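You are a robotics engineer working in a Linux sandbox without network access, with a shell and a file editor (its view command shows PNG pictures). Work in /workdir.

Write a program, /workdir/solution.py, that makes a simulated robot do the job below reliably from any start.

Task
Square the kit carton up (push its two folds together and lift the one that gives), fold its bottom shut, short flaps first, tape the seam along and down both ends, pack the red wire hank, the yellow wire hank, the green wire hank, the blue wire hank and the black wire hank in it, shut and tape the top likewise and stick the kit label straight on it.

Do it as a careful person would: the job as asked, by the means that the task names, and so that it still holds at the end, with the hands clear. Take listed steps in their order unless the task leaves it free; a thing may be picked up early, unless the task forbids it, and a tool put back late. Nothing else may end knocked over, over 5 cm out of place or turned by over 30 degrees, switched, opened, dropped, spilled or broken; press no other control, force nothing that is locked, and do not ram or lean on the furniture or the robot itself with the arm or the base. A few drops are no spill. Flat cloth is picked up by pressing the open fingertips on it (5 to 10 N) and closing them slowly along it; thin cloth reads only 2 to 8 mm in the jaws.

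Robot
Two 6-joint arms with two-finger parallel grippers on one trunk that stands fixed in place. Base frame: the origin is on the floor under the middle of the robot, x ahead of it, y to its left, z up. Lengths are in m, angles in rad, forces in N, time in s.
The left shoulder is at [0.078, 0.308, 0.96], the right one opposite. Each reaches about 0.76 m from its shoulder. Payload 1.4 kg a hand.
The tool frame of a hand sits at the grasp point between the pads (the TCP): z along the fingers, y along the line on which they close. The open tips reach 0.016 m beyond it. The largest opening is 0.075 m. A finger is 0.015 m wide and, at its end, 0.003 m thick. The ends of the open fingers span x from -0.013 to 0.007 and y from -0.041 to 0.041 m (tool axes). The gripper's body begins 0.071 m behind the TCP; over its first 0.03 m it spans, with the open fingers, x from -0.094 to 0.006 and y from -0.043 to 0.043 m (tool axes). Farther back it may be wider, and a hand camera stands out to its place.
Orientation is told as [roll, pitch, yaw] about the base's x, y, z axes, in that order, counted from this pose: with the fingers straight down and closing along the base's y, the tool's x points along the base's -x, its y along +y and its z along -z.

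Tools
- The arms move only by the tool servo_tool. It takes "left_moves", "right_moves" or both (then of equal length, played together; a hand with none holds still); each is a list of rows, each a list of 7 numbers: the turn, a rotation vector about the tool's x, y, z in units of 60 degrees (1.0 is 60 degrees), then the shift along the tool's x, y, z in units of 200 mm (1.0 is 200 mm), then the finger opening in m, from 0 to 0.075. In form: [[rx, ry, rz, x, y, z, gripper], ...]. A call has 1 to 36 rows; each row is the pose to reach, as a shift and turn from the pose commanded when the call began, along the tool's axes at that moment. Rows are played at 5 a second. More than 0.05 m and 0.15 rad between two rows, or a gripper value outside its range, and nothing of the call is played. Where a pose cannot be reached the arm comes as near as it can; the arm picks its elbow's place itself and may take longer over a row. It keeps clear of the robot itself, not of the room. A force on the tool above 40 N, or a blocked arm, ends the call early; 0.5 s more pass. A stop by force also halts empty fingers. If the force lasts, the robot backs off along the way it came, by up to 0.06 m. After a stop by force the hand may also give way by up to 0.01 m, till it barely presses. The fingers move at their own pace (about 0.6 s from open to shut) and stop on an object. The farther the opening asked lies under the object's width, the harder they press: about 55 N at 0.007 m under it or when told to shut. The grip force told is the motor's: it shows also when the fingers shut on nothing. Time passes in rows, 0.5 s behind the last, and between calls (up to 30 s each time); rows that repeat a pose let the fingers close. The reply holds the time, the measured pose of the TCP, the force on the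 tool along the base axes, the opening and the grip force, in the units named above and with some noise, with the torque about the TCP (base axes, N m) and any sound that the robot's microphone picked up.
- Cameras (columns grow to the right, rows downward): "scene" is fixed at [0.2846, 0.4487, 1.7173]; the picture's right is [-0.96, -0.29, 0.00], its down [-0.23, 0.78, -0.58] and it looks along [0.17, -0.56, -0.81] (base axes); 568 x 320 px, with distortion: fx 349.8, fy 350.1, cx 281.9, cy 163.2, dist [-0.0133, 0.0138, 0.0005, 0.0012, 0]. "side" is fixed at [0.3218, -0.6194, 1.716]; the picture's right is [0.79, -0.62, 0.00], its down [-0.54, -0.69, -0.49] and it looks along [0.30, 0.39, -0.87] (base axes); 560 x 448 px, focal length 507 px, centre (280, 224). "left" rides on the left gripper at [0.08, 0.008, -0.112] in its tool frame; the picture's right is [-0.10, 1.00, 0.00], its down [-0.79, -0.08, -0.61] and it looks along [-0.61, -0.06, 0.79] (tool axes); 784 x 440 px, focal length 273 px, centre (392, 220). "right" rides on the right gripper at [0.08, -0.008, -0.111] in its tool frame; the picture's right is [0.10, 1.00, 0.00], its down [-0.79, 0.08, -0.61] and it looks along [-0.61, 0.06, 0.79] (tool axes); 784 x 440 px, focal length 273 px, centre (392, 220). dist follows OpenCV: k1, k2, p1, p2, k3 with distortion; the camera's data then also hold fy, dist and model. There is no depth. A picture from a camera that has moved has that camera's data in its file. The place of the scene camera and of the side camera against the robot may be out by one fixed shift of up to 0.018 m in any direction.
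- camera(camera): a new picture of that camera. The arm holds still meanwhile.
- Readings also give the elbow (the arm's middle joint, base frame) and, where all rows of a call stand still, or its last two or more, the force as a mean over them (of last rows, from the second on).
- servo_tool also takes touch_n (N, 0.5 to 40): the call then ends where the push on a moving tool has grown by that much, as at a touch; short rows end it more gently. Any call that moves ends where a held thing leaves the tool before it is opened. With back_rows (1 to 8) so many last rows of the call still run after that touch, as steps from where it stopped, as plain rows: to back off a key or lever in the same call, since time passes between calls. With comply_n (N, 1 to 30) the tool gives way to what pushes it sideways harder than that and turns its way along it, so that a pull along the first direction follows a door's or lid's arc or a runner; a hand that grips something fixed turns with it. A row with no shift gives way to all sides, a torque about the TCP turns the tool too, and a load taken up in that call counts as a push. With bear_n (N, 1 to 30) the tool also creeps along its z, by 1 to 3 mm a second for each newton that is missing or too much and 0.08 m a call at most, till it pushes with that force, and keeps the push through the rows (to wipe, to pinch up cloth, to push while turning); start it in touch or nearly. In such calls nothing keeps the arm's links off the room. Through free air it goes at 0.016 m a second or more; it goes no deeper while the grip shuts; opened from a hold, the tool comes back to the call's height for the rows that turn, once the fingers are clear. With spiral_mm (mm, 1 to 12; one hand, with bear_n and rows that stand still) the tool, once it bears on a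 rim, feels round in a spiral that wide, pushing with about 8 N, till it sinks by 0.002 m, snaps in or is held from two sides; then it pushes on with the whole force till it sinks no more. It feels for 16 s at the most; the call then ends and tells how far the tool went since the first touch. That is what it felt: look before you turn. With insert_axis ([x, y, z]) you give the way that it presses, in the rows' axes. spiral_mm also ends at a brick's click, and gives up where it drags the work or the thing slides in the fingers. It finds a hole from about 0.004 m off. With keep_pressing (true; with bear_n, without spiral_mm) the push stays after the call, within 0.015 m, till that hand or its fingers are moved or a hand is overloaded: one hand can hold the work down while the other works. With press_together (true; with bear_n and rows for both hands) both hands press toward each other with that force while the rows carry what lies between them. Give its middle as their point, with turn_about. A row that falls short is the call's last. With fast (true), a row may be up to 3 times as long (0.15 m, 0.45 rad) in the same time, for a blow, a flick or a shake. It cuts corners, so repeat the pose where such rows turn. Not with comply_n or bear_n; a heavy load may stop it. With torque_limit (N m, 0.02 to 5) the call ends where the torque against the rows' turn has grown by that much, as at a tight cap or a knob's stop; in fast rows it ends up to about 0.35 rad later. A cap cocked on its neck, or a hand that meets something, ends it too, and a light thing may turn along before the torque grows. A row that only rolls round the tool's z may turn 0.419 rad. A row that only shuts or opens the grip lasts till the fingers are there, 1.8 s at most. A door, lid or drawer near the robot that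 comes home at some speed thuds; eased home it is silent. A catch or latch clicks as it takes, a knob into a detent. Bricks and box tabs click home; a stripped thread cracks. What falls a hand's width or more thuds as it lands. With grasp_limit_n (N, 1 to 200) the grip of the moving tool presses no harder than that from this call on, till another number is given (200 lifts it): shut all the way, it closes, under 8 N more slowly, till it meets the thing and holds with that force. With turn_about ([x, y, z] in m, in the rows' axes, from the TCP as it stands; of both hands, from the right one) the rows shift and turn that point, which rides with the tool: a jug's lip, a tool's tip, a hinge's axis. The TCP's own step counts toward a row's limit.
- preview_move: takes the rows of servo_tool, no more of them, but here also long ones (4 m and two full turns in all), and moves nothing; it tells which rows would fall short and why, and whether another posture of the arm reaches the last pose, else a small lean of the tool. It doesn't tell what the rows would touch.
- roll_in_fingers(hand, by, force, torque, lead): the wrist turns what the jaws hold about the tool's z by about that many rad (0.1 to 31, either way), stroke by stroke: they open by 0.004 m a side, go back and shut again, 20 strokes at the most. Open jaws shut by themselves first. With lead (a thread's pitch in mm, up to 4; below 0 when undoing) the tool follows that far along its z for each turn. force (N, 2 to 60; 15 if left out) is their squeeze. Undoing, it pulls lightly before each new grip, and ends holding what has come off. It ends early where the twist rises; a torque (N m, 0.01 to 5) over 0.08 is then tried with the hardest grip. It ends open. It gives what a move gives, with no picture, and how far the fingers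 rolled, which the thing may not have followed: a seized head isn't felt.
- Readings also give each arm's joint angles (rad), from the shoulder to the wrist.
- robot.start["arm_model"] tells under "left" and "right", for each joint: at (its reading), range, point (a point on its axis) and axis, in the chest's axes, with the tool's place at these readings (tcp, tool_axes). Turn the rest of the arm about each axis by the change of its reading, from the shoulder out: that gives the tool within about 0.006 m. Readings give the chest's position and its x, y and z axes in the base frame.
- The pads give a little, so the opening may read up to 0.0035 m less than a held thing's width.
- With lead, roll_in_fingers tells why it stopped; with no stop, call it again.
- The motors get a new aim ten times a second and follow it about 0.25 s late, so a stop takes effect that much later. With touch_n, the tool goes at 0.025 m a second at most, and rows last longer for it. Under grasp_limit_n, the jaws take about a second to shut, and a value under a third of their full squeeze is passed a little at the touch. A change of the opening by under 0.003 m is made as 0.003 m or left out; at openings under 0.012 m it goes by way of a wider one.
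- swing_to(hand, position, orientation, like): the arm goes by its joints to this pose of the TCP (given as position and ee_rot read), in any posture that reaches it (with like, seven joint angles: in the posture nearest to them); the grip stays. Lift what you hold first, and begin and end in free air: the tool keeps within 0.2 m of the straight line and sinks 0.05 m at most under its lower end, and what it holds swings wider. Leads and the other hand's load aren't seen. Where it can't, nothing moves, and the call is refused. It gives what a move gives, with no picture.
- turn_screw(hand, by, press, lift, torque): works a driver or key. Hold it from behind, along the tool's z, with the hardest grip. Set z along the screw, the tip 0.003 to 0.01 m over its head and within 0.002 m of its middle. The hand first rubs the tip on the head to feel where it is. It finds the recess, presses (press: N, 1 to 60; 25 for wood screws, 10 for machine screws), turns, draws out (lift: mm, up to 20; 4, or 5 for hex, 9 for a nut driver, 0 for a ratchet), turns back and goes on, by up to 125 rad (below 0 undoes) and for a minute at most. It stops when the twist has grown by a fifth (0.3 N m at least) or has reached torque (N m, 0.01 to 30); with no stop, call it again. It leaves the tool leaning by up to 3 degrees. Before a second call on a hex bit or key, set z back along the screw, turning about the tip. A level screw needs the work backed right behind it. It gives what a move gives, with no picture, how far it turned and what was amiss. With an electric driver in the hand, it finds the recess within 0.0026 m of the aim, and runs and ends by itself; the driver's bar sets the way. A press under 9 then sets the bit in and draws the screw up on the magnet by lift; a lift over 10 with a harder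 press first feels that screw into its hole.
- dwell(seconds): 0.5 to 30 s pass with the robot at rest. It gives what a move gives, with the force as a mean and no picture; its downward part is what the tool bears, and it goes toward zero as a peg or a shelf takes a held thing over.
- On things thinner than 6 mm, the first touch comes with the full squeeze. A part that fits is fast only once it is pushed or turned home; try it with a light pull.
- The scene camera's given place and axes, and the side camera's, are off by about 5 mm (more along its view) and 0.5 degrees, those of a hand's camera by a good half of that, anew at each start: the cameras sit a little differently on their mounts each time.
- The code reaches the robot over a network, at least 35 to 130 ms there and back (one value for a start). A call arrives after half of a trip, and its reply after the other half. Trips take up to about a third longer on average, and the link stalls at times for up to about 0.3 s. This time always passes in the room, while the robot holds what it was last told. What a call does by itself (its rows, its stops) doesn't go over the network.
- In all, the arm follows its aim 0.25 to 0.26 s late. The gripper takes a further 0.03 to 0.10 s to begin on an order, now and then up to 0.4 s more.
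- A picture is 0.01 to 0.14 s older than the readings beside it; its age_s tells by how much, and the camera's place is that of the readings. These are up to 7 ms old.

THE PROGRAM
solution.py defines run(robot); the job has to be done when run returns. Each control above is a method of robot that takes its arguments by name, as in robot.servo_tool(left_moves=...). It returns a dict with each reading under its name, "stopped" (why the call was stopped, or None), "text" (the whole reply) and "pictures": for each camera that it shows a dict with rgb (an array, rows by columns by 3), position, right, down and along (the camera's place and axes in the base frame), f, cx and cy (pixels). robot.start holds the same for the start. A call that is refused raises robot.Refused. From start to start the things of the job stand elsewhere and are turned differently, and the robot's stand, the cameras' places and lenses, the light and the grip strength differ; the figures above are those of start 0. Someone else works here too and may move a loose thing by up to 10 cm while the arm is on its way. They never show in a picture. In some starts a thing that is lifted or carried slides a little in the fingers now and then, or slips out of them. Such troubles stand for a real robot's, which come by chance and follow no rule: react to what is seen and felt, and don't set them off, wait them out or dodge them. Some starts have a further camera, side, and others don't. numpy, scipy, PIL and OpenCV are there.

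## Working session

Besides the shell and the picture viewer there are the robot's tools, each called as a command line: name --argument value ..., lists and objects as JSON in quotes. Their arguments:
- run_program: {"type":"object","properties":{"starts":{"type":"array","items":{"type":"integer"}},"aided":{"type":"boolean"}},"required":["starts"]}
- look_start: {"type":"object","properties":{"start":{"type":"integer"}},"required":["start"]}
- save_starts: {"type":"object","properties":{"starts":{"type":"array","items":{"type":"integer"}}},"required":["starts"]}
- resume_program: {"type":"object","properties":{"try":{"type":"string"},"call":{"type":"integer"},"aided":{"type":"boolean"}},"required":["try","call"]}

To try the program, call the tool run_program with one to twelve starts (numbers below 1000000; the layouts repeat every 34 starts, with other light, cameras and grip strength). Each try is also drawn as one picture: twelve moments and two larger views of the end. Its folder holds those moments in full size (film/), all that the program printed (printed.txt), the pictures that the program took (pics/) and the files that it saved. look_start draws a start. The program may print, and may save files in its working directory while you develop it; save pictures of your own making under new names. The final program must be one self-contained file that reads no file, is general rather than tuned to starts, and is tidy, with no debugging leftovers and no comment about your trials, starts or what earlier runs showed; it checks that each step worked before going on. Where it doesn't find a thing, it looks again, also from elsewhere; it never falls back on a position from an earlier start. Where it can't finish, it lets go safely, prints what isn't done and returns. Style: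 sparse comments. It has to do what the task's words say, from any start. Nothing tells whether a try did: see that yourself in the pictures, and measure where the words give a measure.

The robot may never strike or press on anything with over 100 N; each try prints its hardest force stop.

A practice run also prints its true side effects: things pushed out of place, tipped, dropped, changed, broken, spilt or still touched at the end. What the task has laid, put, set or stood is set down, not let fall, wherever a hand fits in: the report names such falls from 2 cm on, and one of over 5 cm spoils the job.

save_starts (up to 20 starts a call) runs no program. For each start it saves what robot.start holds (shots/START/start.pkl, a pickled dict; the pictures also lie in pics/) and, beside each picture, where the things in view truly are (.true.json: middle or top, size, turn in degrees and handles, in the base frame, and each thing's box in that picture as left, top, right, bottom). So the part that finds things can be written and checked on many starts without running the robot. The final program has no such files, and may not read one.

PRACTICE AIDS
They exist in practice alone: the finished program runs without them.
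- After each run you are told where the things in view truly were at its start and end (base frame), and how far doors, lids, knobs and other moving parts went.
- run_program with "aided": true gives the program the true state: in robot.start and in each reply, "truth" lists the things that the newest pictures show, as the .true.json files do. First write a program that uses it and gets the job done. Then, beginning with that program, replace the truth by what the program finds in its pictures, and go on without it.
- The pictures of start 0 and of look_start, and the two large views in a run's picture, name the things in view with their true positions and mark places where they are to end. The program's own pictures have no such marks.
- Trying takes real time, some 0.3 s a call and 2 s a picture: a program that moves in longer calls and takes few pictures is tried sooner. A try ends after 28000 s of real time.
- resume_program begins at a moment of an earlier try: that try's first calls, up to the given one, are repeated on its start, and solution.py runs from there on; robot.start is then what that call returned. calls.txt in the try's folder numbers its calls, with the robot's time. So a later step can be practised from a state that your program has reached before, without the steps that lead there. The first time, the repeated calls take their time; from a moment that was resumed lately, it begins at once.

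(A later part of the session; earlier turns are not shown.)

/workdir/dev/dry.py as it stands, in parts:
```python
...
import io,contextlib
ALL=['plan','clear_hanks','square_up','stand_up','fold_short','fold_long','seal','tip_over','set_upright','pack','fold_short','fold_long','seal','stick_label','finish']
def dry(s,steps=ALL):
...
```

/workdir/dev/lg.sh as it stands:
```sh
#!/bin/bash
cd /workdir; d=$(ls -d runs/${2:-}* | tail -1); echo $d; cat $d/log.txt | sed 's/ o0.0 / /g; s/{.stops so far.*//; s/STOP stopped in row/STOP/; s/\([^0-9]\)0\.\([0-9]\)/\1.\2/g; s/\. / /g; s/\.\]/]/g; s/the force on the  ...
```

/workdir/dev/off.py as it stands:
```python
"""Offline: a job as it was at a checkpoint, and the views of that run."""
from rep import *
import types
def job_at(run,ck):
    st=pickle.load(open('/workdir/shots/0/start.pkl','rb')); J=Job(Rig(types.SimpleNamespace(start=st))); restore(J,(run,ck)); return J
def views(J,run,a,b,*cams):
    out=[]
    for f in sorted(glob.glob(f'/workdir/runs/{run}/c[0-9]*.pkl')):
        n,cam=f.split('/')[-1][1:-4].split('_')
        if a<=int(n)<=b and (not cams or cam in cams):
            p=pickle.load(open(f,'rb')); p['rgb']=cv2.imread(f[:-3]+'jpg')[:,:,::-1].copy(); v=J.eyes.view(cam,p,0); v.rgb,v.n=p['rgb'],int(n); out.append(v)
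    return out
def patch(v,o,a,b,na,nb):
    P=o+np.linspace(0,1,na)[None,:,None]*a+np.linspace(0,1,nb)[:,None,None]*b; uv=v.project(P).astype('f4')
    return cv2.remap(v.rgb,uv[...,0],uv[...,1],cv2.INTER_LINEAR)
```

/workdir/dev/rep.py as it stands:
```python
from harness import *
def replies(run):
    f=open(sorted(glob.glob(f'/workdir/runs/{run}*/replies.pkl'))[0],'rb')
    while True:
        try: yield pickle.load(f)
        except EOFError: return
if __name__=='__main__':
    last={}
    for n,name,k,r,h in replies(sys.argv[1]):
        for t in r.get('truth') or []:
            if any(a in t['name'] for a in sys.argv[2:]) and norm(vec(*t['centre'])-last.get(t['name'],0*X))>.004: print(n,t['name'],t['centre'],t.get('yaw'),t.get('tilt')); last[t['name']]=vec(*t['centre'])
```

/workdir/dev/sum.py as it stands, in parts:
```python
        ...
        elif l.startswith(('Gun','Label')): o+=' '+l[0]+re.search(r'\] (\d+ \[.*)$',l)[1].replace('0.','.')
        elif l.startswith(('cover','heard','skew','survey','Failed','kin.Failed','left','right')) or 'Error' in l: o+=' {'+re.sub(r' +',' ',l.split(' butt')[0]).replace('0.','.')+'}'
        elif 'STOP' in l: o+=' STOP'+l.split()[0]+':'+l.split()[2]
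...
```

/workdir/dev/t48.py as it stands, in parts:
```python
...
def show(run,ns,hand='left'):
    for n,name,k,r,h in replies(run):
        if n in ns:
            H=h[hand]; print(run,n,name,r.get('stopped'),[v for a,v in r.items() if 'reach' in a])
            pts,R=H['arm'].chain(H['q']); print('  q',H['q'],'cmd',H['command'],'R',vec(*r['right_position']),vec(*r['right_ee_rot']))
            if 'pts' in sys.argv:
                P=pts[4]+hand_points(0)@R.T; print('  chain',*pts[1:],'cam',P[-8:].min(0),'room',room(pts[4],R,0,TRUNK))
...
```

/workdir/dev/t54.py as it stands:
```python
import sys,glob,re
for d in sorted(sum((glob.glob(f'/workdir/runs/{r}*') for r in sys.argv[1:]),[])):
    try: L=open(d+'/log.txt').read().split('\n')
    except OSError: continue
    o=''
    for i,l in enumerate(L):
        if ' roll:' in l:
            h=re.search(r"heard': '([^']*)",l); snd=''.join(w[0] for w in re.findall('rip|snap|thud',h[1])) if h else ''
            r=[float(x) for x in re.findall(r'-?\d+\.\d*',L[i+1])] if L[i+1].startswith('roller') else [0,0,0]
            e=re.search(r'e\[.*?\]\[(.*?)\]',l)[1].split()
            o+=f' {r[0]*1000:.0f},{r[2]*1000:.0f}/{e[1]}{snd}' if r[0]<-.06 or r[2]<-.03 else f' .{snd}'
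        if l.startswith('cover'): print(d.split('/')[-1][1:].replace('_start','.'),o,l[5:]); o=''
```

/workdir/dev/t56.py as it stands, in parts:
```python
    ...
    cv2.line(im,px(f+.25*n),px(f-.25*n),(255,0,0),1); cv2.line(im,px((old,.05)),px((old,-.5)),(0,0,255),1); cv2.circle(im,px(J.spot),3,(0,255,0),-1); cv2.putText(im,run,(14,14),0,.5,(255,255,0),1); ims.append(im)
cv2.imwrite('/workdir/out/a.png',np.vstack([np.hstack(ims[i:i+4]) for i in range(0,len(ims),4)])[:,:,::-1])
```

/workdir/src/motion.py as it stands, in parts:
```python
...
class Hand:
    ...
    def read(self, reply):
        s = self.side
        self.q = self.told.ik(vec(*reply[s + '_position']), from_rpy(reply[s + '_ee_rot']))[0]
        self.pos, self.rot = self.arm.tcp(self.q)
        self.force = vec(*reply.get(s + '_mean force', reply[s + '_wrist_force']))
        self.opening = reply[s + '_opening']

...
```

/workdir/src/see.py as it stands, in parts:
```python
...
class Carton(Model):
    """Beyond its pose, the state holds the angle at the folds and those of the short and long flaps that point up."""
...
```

```bash
cd /workdir && python dev/sum.py 091 | sed 's/ G[0-9]* \[[^]]*\]//g; s/ L[0-9]* \[[^]]*\]//g; s/{survey \([.0-9]*\)}/\1/; s/clear_hanks/CH/; s/square_up/SQ/; s/stand_up/SU/; s/fold_short/FS/g; s/fold_long/FL/g; s/tip_over/TO/; s/set_upright/UP/; s/stick_label/LB/; s/{heard True 1} //g; s/\(cover [.0-9]\{1,4\}\)[0-9]* \(-*\.[0-9][0-9]\)[0-9]*/\1 \2/g; s/kin.Failed//' | grep . | cut -c1-900
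```

```text
091_start0: .758 [1x s858 m5]@18 CH@92 SQ STOP#137:squeeze_open:363 [5x s165 m9]@152 SU [3x s153 m4]@175 FS [2x s134 m8]@194 FL [6x s129 m11]@245 seal {heard False 0} {cover .0 -.00} {: the box cannot be set in its place} [17x s133 m8] t 516 
091_start17: .85 [1x s840 m0]@18 CH@74 SQ STOP#103:squeeze_open:363 [3x s161 m6]@116 SU [3x s134 m6]@138 FS [2x s129 m7]@159 FL [4x s87 m7]@193 seal {cover 1.0 .35} [1x s156 m1]@241 TO [2x s126 m9]@257 UP [2x s87 m9]@274 pack [5x s121 m8]@382 FS [2x s105 m5]@402 FL [4x s85 m6]@437 seal REACH#476:put_gun_back:616(the arm can't take that pose from this p) {cover 1.0 .31} [1x s173 m1]@483 LB {left (1, -15) 15.0} REACH#507:lay_label:877(the arm would meet the other arm) REACH#513:lay_label:879(the arm would meet the other arm) REACH#515:lay_label:881(the arm would meet the other arm) REACH#517:lay_label:882(the arm would meet the other arm) REACH#519:lay_label:884(the arm would meet the other arm) REACH#521:fly:95(the arm would meet the other arm) REACH#532:fly:95(the arm would meet the other arm) REACH#539:lay_label:877(the arm would meet the other arm) REACH#545:lay_label:879(the arm would
091_start18: .811 [1x s797 m3]@18 CH@56 SQ STOP#100:squeeze_open:363 [5x s149 m6]@115 SU [3x s160 m7]@137 FS [2x s169 m5]@156 FL [4x s102 m17]@190 seal {cover 1.0 .35} [1x s225 m1]@237 TO [2x s147 m7]@253 UP [2x s167 m9]@269 pack [5x s154 m7]@377 FS [2x s177 m4]@395 FL [4x s132 m31]@431 seal {cover 1.0 .26} [1x s205 m2]@476 LB {right (1, 15) 35.0} {skew 2.954} [4x s200 m23]@527@528 t 768 
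091_start24: .71 [1x s861 m1]@18 CH@57 SQ [5x s151 m4]@110 SU [3x s118 m11]@132 FS [2x s174 m7]@151 FL [4x s127 m11]@185 seal {cover 1.0 .34} [1x s199 m4]@243 TO [2x s153 m7]@259 UP [2x s131 m9]@276 pack [5x s145 m5]@379 FS [2x s176 m3]@399 FL [4x s126 m15]@434 seal {cover 1.0 .25} [1x s210 m0]@479 LB {right (-1, 0) 35.0} {skew .742} [4x s181 m11]@533@534 t 806 
091_start35: .721 [1x s1013 m1]@18 CH@18 SQ [5x s144 m5]@78 SU [3x s172 m9]@100 FS [2x s145 m5]@119 FL [4x s87 m15]@154 seal {cover 1.0 .25} [1x s162 m5]@197 TO [2x s105 m6]@213 UP [2x s109 m9]@229 pack [5x s96 m9]@333 FS [2x s115 m8]@351 FL [4x s77 m22]@386 seal {heard True 0} {cover 1.0 .24} {cover 1.0 .24} [3x s148 m3]@480 LB {right (1, 0) 15.0} {skew 2.134} [4x s128 m16]@534@535 t 791 
091_start43: .695 [1x s1001 m2]@18 CH@35 SQ [3x s187 m6]@77 SU [3x s154 m9]@98 FS [2x s127 m5]@118 FL [4x s65 m17]@153 seal STOP#170:brace:646 {cover .684 .28} STOP#206:seal:702 STOP#223:brace:646 {cover .789 .29} STOP#259:seal:702 STOP#276:brace:646 STOP#286:brace:646 {cover 1.0 .27} [5x s145 m11]@306 TO [2x s128 m10]@322 UP [2x s120 m7]@340 pack REACH#445:put_in:788(the arm can't take that pose from this p) [5x s134 m6]@449 FS [2x s123 m6]@469 FL STOP#499:FL:540 [4x s74 m21]@504 seal STOP#525:brace:646 STOP#526:brace:647 STOP#531:tape:657 STOP#535:brace:646 {heard True 0} {: the right hand cannot reach [ .32 -.055 .908] [.85 .75 1.13 1.63 .42 1.64]} [4x s13 m47] t 855 
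091_start44: .732 [1x s828 m1]@18 CH@52 SQ [9x s151 m9]@137 SU [3x s127 m11]@158 FS [2x s139 m12]@176 FL STOP#186:carry_box:461 [14x s92 m27]@297 seal {cover 1.0 .31} [1x s142 m13]@343 TO [2x s120 m10]@359 UP [2x s107 m11]@375 pack REACH#396:put_in:788(the arm can't take that pose from this p) [5x s105 m10]@478 FS [2x s127 m13]@496 FL STOP#523:carry_box:461 STOP#542:carry_box:461 STOP#561:carry_box:461 STOP#580:carry_box:461 STOP#599:carry_box:461 STOP#618:carry_box:461 {: the box cannot be set in its place} [14x s158 m7] t 832 
091_start49: .711 [1x s1033 m0]@18 CH@50 SQ [3x s185 m4]@96 SU [3x s162 m11]@117 FS [2x s180 m7]@137 FL [4x s113 m8]@169 seal REACH#209:put_gun_back:616(the arm can't take that pose from this p) {cover 1.0 .22} [1x s206 m3]@216 TO [2x s150 m7]@232 UP [2x s147 m9]@248 pack REACH#282:put_in:788(the arm can't take that pose from this p) [5x s123 m5]@346 FS [2x s125 m13]@366 FL [4x s97 m17]@402 seal {cover 1.0 .24} [1x s154 m5]@446 LB {right (-1, 0) 15.0} {skew 1.994} [4x s173 m12]@497@498 t 722 
091_start55: .773 [1x s822 m0]@18 CH@18 SQ STOP#46:squeeze_open:363 [3x s154 m3]@60 SU [3x s112 m13]@81 FS [2x s118 m10]@100 FL [4x s71 m14]@135 seal REACH#175:put_gun_back:616(the arm can't take that pose from this p) {cover 1.0 .03} {heard True 0} {cover 1.0 .24} {heard True 0} {cover 1.0 .24} {: the tape does not lie as it should} [6x s132 m2] t 469 
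091_start56: .783 [1x s810 m1]@18 CH@47 SQ [3x s165 m8]@89 SU [3x s129 m5]@110 FS [2x s124 m10]@128 FL [4x s106 m12]@162 seal {heard True 0} {cover 1.0 .36} {heard False 0} {cover 1.0 .35} {heard False 0} {cover 1.0 .34} {: the tape does not lie as it should} [6x s186 m5] t 523 
091_start59: .692 [1x s1006 m0]@18 CH@18 SQ [5x s154 m4]@74 SU [3x s98 m12]@96 FS [2x s129 m6]@116 FL [4x s74 m6]@151 seal {cover 1.0 .26} [1x s148 m7]@195 TO [2x s91 m7]@211 UP [2x s107 m13]@227 pack [5x s110 m12]@335 FS [2x s136 m5]@354 FL [4x s80 m33]@390 seal {cover 1.0 .18} [1x s181 m1]@433 LB {left (1, -15) 15.0} STOP#455:lay_label:877 REACH#461:lay_label:879(the arm would meet the other arm) REFUSED#462 REFUSED#463 REACH#464:lay_label:881(the arm would meet the other arm) {skew .009} [4x s143 m14]@489@490 t 700 
091_start66: .779 [1x s804 m1]@18 CH@69 SQ [5x s166 m5]@129 SU [3x s186 m10]@151 FS [2x s148 m7]@170 FL [4x s142 m17]@206 seal {heard True 0} {cover 1.0 .28} {cover 1.0 .26} [3x s182 m7]@310 TO [2x s106 m8]@326 UP [2x s128 m4]@342 pack [5x s99 m10]@438 FS [2x s116 m8]@456 FL [4x s142 m19]@491 seal STOP#521:brace:646 {heard True 2} {cover 1.0 -.00} STOP#549:seal:702 STOP#570:brace:646 STOP#580:brace:646 {cover 1.0 .00} STOP#608:seal:702 STOP#622:take_gun:593 {: the right hand cannot reach [ .54 -.806 .826] [-.93 1.44 .22 1.15 -.71 -1.76]} [4x s140 m6] t 937 
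```

```bash
cd /workdir/dev && python t54.py 091_start0 091_start35 091_start43 091_start5[56] 091_start66 | sed 's/\(\.[0-9][0-9]\)[0-9]*/\1/g' | cut -c1-170; cat > show.sh <<'E'
#!/bin/bash
# show.sh RUN from to [width]: log lines between two call numbers
awk -v a=$2 -v b=$3 '/^#[0-9]+ /{n=substr($1,2)+0} n>=a && n<=b' /workdir/runs/$1/log.txt | grep -v "cam [a-z]*$\|CHECKP" | sed 's/ o0.0 / /g; s/{.stops so far.*//; s/STOP stopped in row/STOP/; s/\([^0-9]\)0\.\([0-9]\)/\1.\2/g; s/\. / /g; s/\.\]/]/g; s/the force on the tool passed its limit/force/; s/the arm was blocked[^|]*/blocked /; s/ t[0-9.]* / /; s/ o.02[12][0-9]*//; s/{.heard.: .\([^}]*\).}/<\1>/; s/{.\(left\|right\) hand out of reach[^(]*/REACH/' | cut -c1-${4:-170}
E
chmod +x show.sh; ./show.sh 091_start43 150 186
```

```text
91.0  108,-64/1 . . . . -83,-4/2 -145,-12/4 -119,-47/1 -118,-92/3 -118,-72/0  0.0 -0.00
91.35  110,-66/1 .r .r .r .rr -85,-3/2rr -145,-8/3r -116,-45/1r -115,-86/1r -115,-71/-1s  1.0 0.25
91.35  112,-61/0 .rsr .r .r .rr -84,-4/2rr -142,-4/3r -114,-45/1r -114,-82/1rsr -115,-73/-1r  1.0 0.24
91.35  112,-56/0 .r .r .r .rr -85,-6/2r -141,-7/4r -111,-42/0r -111,-81/0rsr -111,-74/-1s  1.0 0.24
91.43  109,-59/0 .r . . .srr -87,-5/2rr -146,-10/4r -112,-44/1 -113,-88/2r -114,-72/-1s  0.68 0.28
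91.43  106,-61/1 .r . .sr .rr -85,-5/2r -143,-5/3r -112,-40/0r -114,-87/1r -116,-72/-1s  0.78 0.29
91.43  108,-58/0 .r .rr .r .rr -83,-5/2rr -143,-6/3r -108,-36/-1r -107,-84/0 -106,-74/-2s  1.0 0.27
91.55  113,-64/0 .r .r . .rr -78,-4/1rr -143,-8/3r -119,-52/2sr -118,-91/2 -116,-71/0s  1.0 0.03
91.55  112,-62/0 .r .r .r .rr -85,-1/2rr -141,-4/3r -117,-45/2r -118,-89/2r -112,-71/-1  1.0 0.24
91.55  114,-68/1 .r .r . .rr -86,-3/2rr -141,-4/3r -118,-49/2r -119,-89/2 -112,-71/-1  1.0 0.24
91.56  110,-65/0 .r .r .r .rr -81,-1/1rr -146,-10/4r -118,-47/2r -117,-89/2 -114,-68/-1  1.0 0.36
91.56  110,-62/0 . .r .r .rr -81,-1/1rr -142,-4/3r -116,-44/1r -117,-87/2r -112,-69/-1  1.0 0.35
91.56  113,-66/1 . .r .r .rr -80,1/0rr -142,-5/3r -119,-49/2r -120,-88/2 -112,-68/-1  1.0 0.34
91.66  112,-67/0 .r .rr .r .rr -81,-5/1r -145,-12/4r -114,-45/2r -114,-88/2 -113,-69/-1  1.0 0.28
91.66  113,-64/0 .r .r .r .rr -85,-6/2r -143,-10/4r -110,-35/-1r -110,-84/1r -112,-74/-1s  1.0 0.26
91.66  113,-67/0 .r .r .r .rr -85,-4/2r -145,-7/4r -111,-41/1 -108,-79/0 -108,-74/-2srs  1.0 -0.00
91.66  112,-58/0 .r .r .r .rr -83,-6/1rr -144,-8/4r -115,-46/1 -109,-78/0sr -113,-74/-1s  1.0 0.00
Carton inverted [ .482 -.153] [-7 91 90 90 90 86] 65 [.04 .06]
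== seal
#154 take_gun:576  R[.432 -.475 .895] F[7 -4 1] o.0751 e[-2 -2 -1][0 0 0]
#155 take_gun:577  R[.432 -.473 .896] F[-1 1 -6] o.0751 e[-1 -1 0][0 0 0]
Gun  [ .519 -.423] [14] 44 [.23 .15]
gun moved [ 0  0 -0]
#160 take_gun:586  R[.432 -.472 .824] F[0 -2 4] o.0751 e[-2 0 -2][0 1 0]
#161 take_gun:588  R[.432 -.472 .764] F[-0 -3 3] o.0751 e[-2 0 -2][0 0 -1]
#162 take_gun:589  R[.433 -.472 .764] F[-1 -2 4] e[-1 0 -2][0 0 -1]
#164 take_gun:593  R[.436 -.472 .971] F[1 -1 -8] e[2 0 5][-1 -1 -1]
#165 take_gun:594  R[.551 -.157 1.127] F[-16 2 -13] e[1 2 -2][0 0 0]
slid 6.948
#168 tape:648  R[.588 -.161 1.047] F[-18 2 -10] e[0 2 -5][0 1 0]
#169 tape:649  R[.587 -.161 1.052] F[2 1 -9] e[-1 2 0][0 0 0]
#170 brace:646  L[.428 -.155 .917] F[0 0 1] e[8 -2 1][-2 -1 1] STOP 2 (left hand): blocked | FBF=81 KBF=88 LBF=95 RBF=94
#171 brace:647  L[.429 -.152 .912] F[-0 -1 8] e[1 3 -4][1 0 1]  | FBF=83 KBF=90
#172 roll:640  R[.568 -.158 1.059] F[19 -2 1] e[-2 3 7][1 0 0]  | C[.488, -.076, .856] yaw176.0 tilt90
roller [ .109  .005 -.059]
#173 roll:640  R[.521 -.159 1.13 ] F[14 -4 4] e[1 -1 5][0 -1 0] <rip>
roller [ .093 -.003  .018]
#174 roll:640  R[.485 -.159 1.108] F[9 -4 7] e[1 -7 -2][-1 1 -2]
roller [ .058 -.014 -.003]
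#175 roll:640  R[.448 -.151 1.104] F[8 -6 7] e[4 -10 -3][-2 1 -3]
roller [ .032 -.014 -.003]
#176 tape:657  L[.42 -.079 .911] F[1 -0 16] e[0 4 -4][0 -1 0]  | FBF=91 C[.488, -.073, .856] yaw175.0 tilt90
#177 roll:640  R[.357 -.123 1.095] F[6 -3 7] e[-5 2 0][1 2 0] <snap, rip, rip>
roller [-.038  .015 -.004]
#178 roll:640  R[.282 -.123 1.08 ] F[4 -4 6] e[-6 1 -1][1 2 1] <rip, rip>
roller [-.087  .009 -.005]
#179 roll:640  R[.216 -.12 1.07 ] F[6 -4 2] e[-8 2 -4][1 4 1] <rip>
roller [-.146  .004 -.01 ]
#180 brace:646  L[.417 -.081 .911] F[2 0 13] e[-3 3 -4][0 0 -1]
#181 roll:640  R[.241 -.129 1.029] F[-6 3 1] e[1 -4 -3][-1 1 -1]
roller [-.112 -.011 -.044]
#182 roll:640  R[.243 -.123 .988] F[-4 -5 2] e[3 -3 -7][-1 2 -2] <rip>
roller [-.113 -.007 -.088]
#183 roll:640  R[.272 -.117 1.023] F[-12 4 -9] e[-4 3 5][1 -1 1] <snap>
roller [-.114  .016 -.072]
#184 tape:669  R[.277 -.126 1.139] F[-4 5 -10] e[-1 2 1][0 -1 1]
#185 let_go_of_lid:554  L[.433 .043 1.035] F[-11 2 -6] e[-1 1 -4][2 1 1]  | LW=90
heard True 1
#186 put_gun_back:608  R[.435 -.474 .883] F[1 0 0] e[1 -2 -3][0 0 0]
```

```bash
cd /workdir/dev && cat > t57.py <<'E'
from off import *
# t57.py RUN:k ... : right and left pictures at the k-th tape check
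ims=[]
for a in sys.argv[1:]:
    run,k=a.split(':'); L=open(f'/workdir/runs/{run}/log.txt').read().split('\n'); i=[i for i,l in enumerate(L) if l.startswith('cover')][int(k)]
    n=[int(l.split()[0][1:]) for l in L[:i] if l.startswith('#')][-1]; st=[float(x) for x in re.findall(r'-?\d+\.\d*',L[i-1])][:3]; up='upright' in L[i-1]
    J=job_at(run,18); J.eyes.carton=Carton('upright' if up else 'inverted',st,rad(st[2])); c,s,w=J.lid()
    v=views(J,run,n-3,n,'right')[-1]; a1=patch(v,c-.1*s+.075*w+.03*Z,-.15*w,-.14*Z,240,224)
    v=views(J,run,n-3,n,'left')[-1]; a2=patch(v,c+.125*s+.075*w,-.15*w,-.25*s,240,330)
    im=np.vstack([(np.clip(x/np.percentile(x,95),0,1.1)**.7*230).astype('u1') for x in (a2,a1)]); cv2.putText(im,a[4:],(14,14),0,.5,(255,255,0),1); ims.append(im)
cv2.imwrite('/workdir/out/a.png',np.hstack(ims)[:,:,::-1])
E
python t57.py 091_start55:0 091_start56:0 091_start66:0 091_start66:2 091_start43:0 091_start0:0
```

```text
(no output)
```

View /workdir/out/a.png

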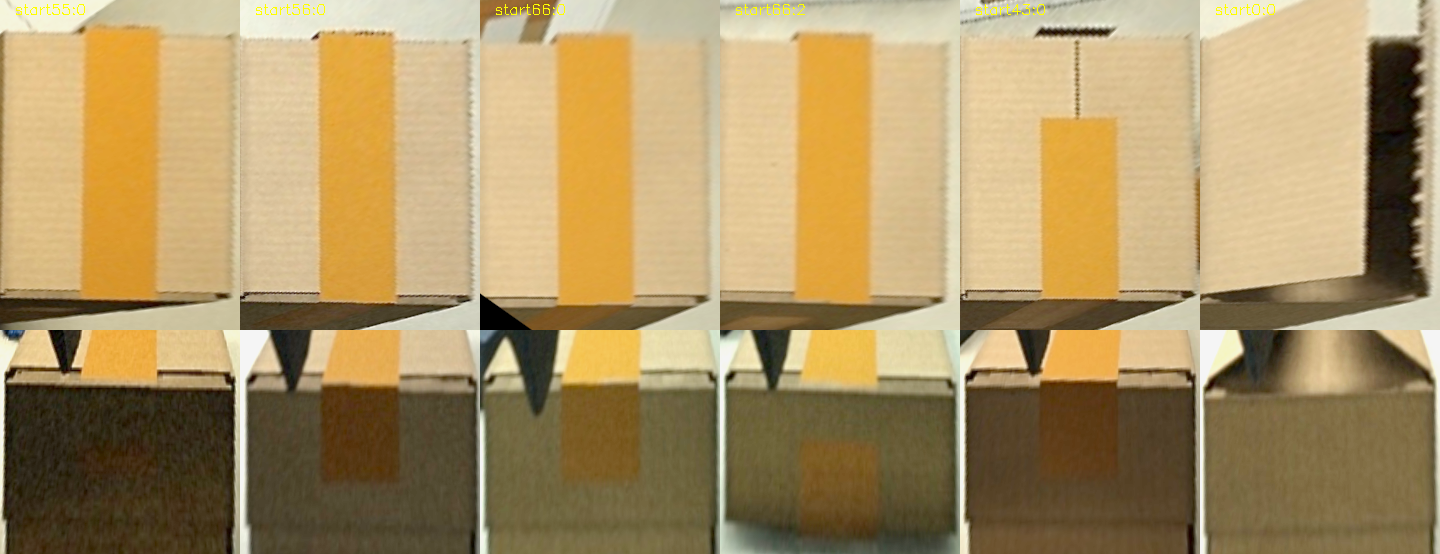

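```bash
cd /workdir; wc -l src/*.py; cat src/motion.py
```

```text
  956 src/job.py
  163 src/kin.py
  190 src/motion.py
  605 src/see.py
 1914 total
from kin import *

DRY_FRICTION = vec(0.006, -0.004, 0.019, 0.020, 0.0175, 0.017)
LOAD_FRICTION = vec(0, 0.08, 0, 0.09, 0.07, 0)
BIAS = vec(0, -0.001, -0.004, 0, 0, 0)
STIFFNESS = vec(80, 80, 80, 10, 10, 10)
OPEN, DEEPEST = 0.075, 0.088


class Hand:
    """One arm: its goal (p, R, g), the joint command that makes up for friction and load, and the readings."""

    def __init__(self, side, reply):
        self.side, self.sign = side, SIDES[side]
        self.told, self.arm = Arm(side), Arm(side)
        self.g, self.weight = OPEN, None
        self.read(reply)
        self.resync()
        self.exact = True

    def read(self, reply):
        s = self.side
        self.q = self.told.ik(vec(*reply[s + '_position']), from_rpy(reply[s + '_ee_rot']))[0]
        self.pos, self.rot = self.arm.tcp(self.q)
        self.force = vec(*reply.get(s + '_mean force', reply[s + '_wrist_force']))
        self.opening = reply[s + '_opening']

    def resync(self, command=None):
        """After a stop, the robot's command is the pose at which it stopped."""
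        self.p, self.R = self.pos, self.rot
        self.goal, self.command = self.q, self.q if command is None else command
        self.slack, self.push = np.zeros((2, 6))
        self.exact = False

    def calibrate(self, errors):
        self.arm = Arm(self.side, errors)
        self.p, self.R = self.arm.tcp(self.goal)
        self.pos, self.rot = self.arm.tcp(self.q)

    def friction(self, q):
        """How far each joint stays behind its command."""
        return DRY_FRICTION + LOAD_FRICTION * np.abs(levers(q)) * (1.2 if self.weight else 1)

    def sag(self, q, push=np.zeros(6)):
        """Joint offsets that carry what the hand holds and give a push at the TCP, as far as the arm takes it."""
        J = self.arm.jacobian(q)
        load = push * min(1, DEEPEST / (abs(J[2] @ (J.T @ push / STIFFNESS)) + 1e-9))
        if self.weight:
            newtons, centre = self.weight
            load = load + np.r_[newtons * Z, cross(self.arm.tcp(q)[1] @ centre, newtons * Z)]
        return J.T @ load / STIFFNESS + BIAS


def blend(a, b, t):
    return a[0] + (b[0] - a[0]) * t, a[1] @ exp_rot(log_rot(a[1].T @ b[1]) * t), b[2], a[3] + (b[3] - a[3]) * t


def steps_between(a, b, step, swing):
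    return max(norm(b[0] - a[0]) / step, norm(log_rot(a[1].T @ b[1])) / swing)


class Rig:
    def __init__(self, robot):
        self.robot = robot
        self.left, self.right = self.hands = Hand('left', robot.start), Hand('right', robot.start)
        self.heard = ''

    def call(self, name, **args):
        reply = getattr(self.robot, name)(**args)
        if 'left_position' in reply:
            self.left.read(reply)
            self.right.read(reply)
        self.heard += str(reply.get('heard', ''))
        return reply

    def play(self, plans, **options):
        """plans: {hand: [(joint command, opening), ...]}. True if all of it was played."""
        rows = {h: [] for h in plans}
        last = {h: h.command for h in plans}
        for i in range(len(next(iter(plans.values())))):
            aim = {h: np.clip(plan[i][0], Q_LOW + 0.01, Q_HIGH - 0.01) for h, plan in plans.items()}
            n = int(max(steps_between(h.told.tcp(last[h]), h.told.tcp(aim[h]), 0.046, 0.14) for h in plans)) + 1
            for h in plans:
                rows[h] += [(last[h] + (aim[h] - last[h]) * (k + 1) / n, plans[h][i][1]) for k in range(n)]
            last = aim
        total = len(next(iter(rows.values())))
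        size = int(np.ceil(total / np.ceil(total / 36)))
        for first in range(0, total, size):
            moves = {}
            for h in plans:
                p0, R0 = h.told.tcp(h.command)
                poses = [(*h.told.tcp(q), g) for q, g in rows[h][first:first + size]]
                moves[h.side + '_moves'] = [np.r_[log_rot(R0.T @ R) * 3 / np.pi, R0.T @ (p - p0) * 5, g].tolist()
                                            for p, R, g in poses]
            idle = {h: h.q for h in self.hands if h not in plans}
            reply = self.call('servo_tool', **moves, **options)
            for h in plans:
                h.command, h.g = rows[h][first:first + size][-1]
            if reply['stopped']:
                for h in self.hands:
                    h.resync(idle.get(h))
                return False
            if 'out of reach' in reply['text']:
                for h in plans:
                    h.resync()
                    self.swing(h, h.pos, h.rot)
                return False
        return True

    def move(self, paths, step=0.03, swing=0.12, hold=1, **options):
        """paths: {hand: [(p, R, g[, push]), ...]}, played together; None keeps a value."""
        poses = {h: [(h.p, h.R, h.g, h.push)] for h in paths}
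        for i in range(max(map(len, paths.values()))):
            legs = {}
            for h, path in paths.items():
                a = poses[h][-1]
                b = path[i] if i < len(path) else a
                push = np.r_[b[3], np.zeros(6)][:6] if len(b) > 3 and b[3] is not None else np.zeros(6)
                legs[h] = a, (*(old if new is None else new for old, new in zip(a[:3], b)), push)
            n = max(1, int(np.ceil(max(steps_between(a, b, step, swing) for a, b in legs.values()) - 1e-6)))
            for h, (a, b) in legs.items():
                poses[h] += [blend(a, b, (k + 1) / n) for k in range(n)]
        poses = {h: [(p, h.arm.eased(p, R), *rest) for p, R, *rest in v[1:]] for h, v in poses.items()}
        solved = {h: [h.arm.ik(*pose[:2]) for pose in v] for h, v in poses.items()}
        for h, v in solved.items():
            worst = int(np.argmin([margin for q, margin in v]))
            if v[worst][1] < -0.03:
                raise Failed(f'the {h.side} hand cannot reach {poses[h][worst][0].round(3)} {v[worst][0].round(2)}')
        plans = {h: [] for h in paths}
        for h, v in solved.items():
            for (q, margin), (p, R, g, push) in zip(v, poses[h]):
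                friction = h.friction(q)
                h.slack = np.clip(h.slack + 6 * (q - h.goal), -friction, friction)
                h.goal, h.p, h.R, h.push = q, p, R, push
                plans[h].append((q + h.slack + h.sag(q, push), g))
            plans[h] += plans[h][-1:] * hold
        return self.play(plans, **options)

    def travel(self, paths, **options):
        """Like move, but by the joints from waypoint to waypoint, which keeps them within their ranges."""
        dense = {h: [] for h in paths}
        last = {h: (h.p, h.R) for h in paths}
        for i in range(max(map(len, paths.values()))):
            legs = {}
            for h, path in paths.items():
                p, R, g = path[min(i, len(path) - 1)][:3]
                p, R = last[h][0] if p is None else p, last[h][1] if R is None else R
                legs[h] = h.arm.ik(*last[h])[0], h.arm.ik(p, h.arm.eased(p, R))[0], g
                last[h] = h.arm.tcp(legs[h][1])
            n = int(max(max(steps_between(h.arm.tcp(a), last[h], 0.034, 0.11), np.abs(b - a).max() / 0.2)
                        for h, (a, b, g) in legs.items())) + 1
            for h, (a, b, g) in legs.items():
                dense[h] += [(*h.arm.tcp(a + (b - a) * (k + 1) / n), g) for k in range(n)]
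        done = self.move(dense, step=0.045, swing=0.14, **options)
        for h in paths:
            if not h.exact:
                self.swing(h, h.p, h.R)
        return done

    def go(self, hand, p=None, R=None, g=None, push=None, **options):
        return self.move({hand: [(p, R, g, push)]}, **options)

    def settle(self, *hands, tol=0.003, tries=2):
        """In free air, correct the command till the readings meet the goal."""
        for h in hands:
            if not h.exact:
                self.swing(h, h.p, h.R)
        for _ in range(tries):
            plans = {}
            for h in hands:
                if steps_between((h.pos, h.rot), (h.p, h.R), tol, 8 * tol) > 1:
                    miss, friction = h.goal - h.q, 0.9 * h.friction(h.goal)
                    lag = h.command - h.q - h.sag(h.goal)
                    h.slack = np.where(miss > 0.003, np.maximum(lag, friction),
                                       np.where(miss < -0.003, np.minimum(lag, -friction), h.slack))
                    plans[h] = [(h.goal + h.slack + h.sag(h.goal), h.g)] * 2
            if not plans:
                return
            self.play(plans)

    def swing(self, hand, p, R):
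        q = hand.arm.ik(p, R)[0]
        position, axes = hand.told.tcp(q)
        try:
            reply = self.call('swing_to', hand=hand.side, position=position.tolist(), orientation=to_rpy(axes).tolist())
        except self.robot.Refused:
            return
        hand.resync()
        if not reply['stopped']:
            hand.p, hand.R, hand.goal, hand.command, hand.exact = p, R, q, q, True
```

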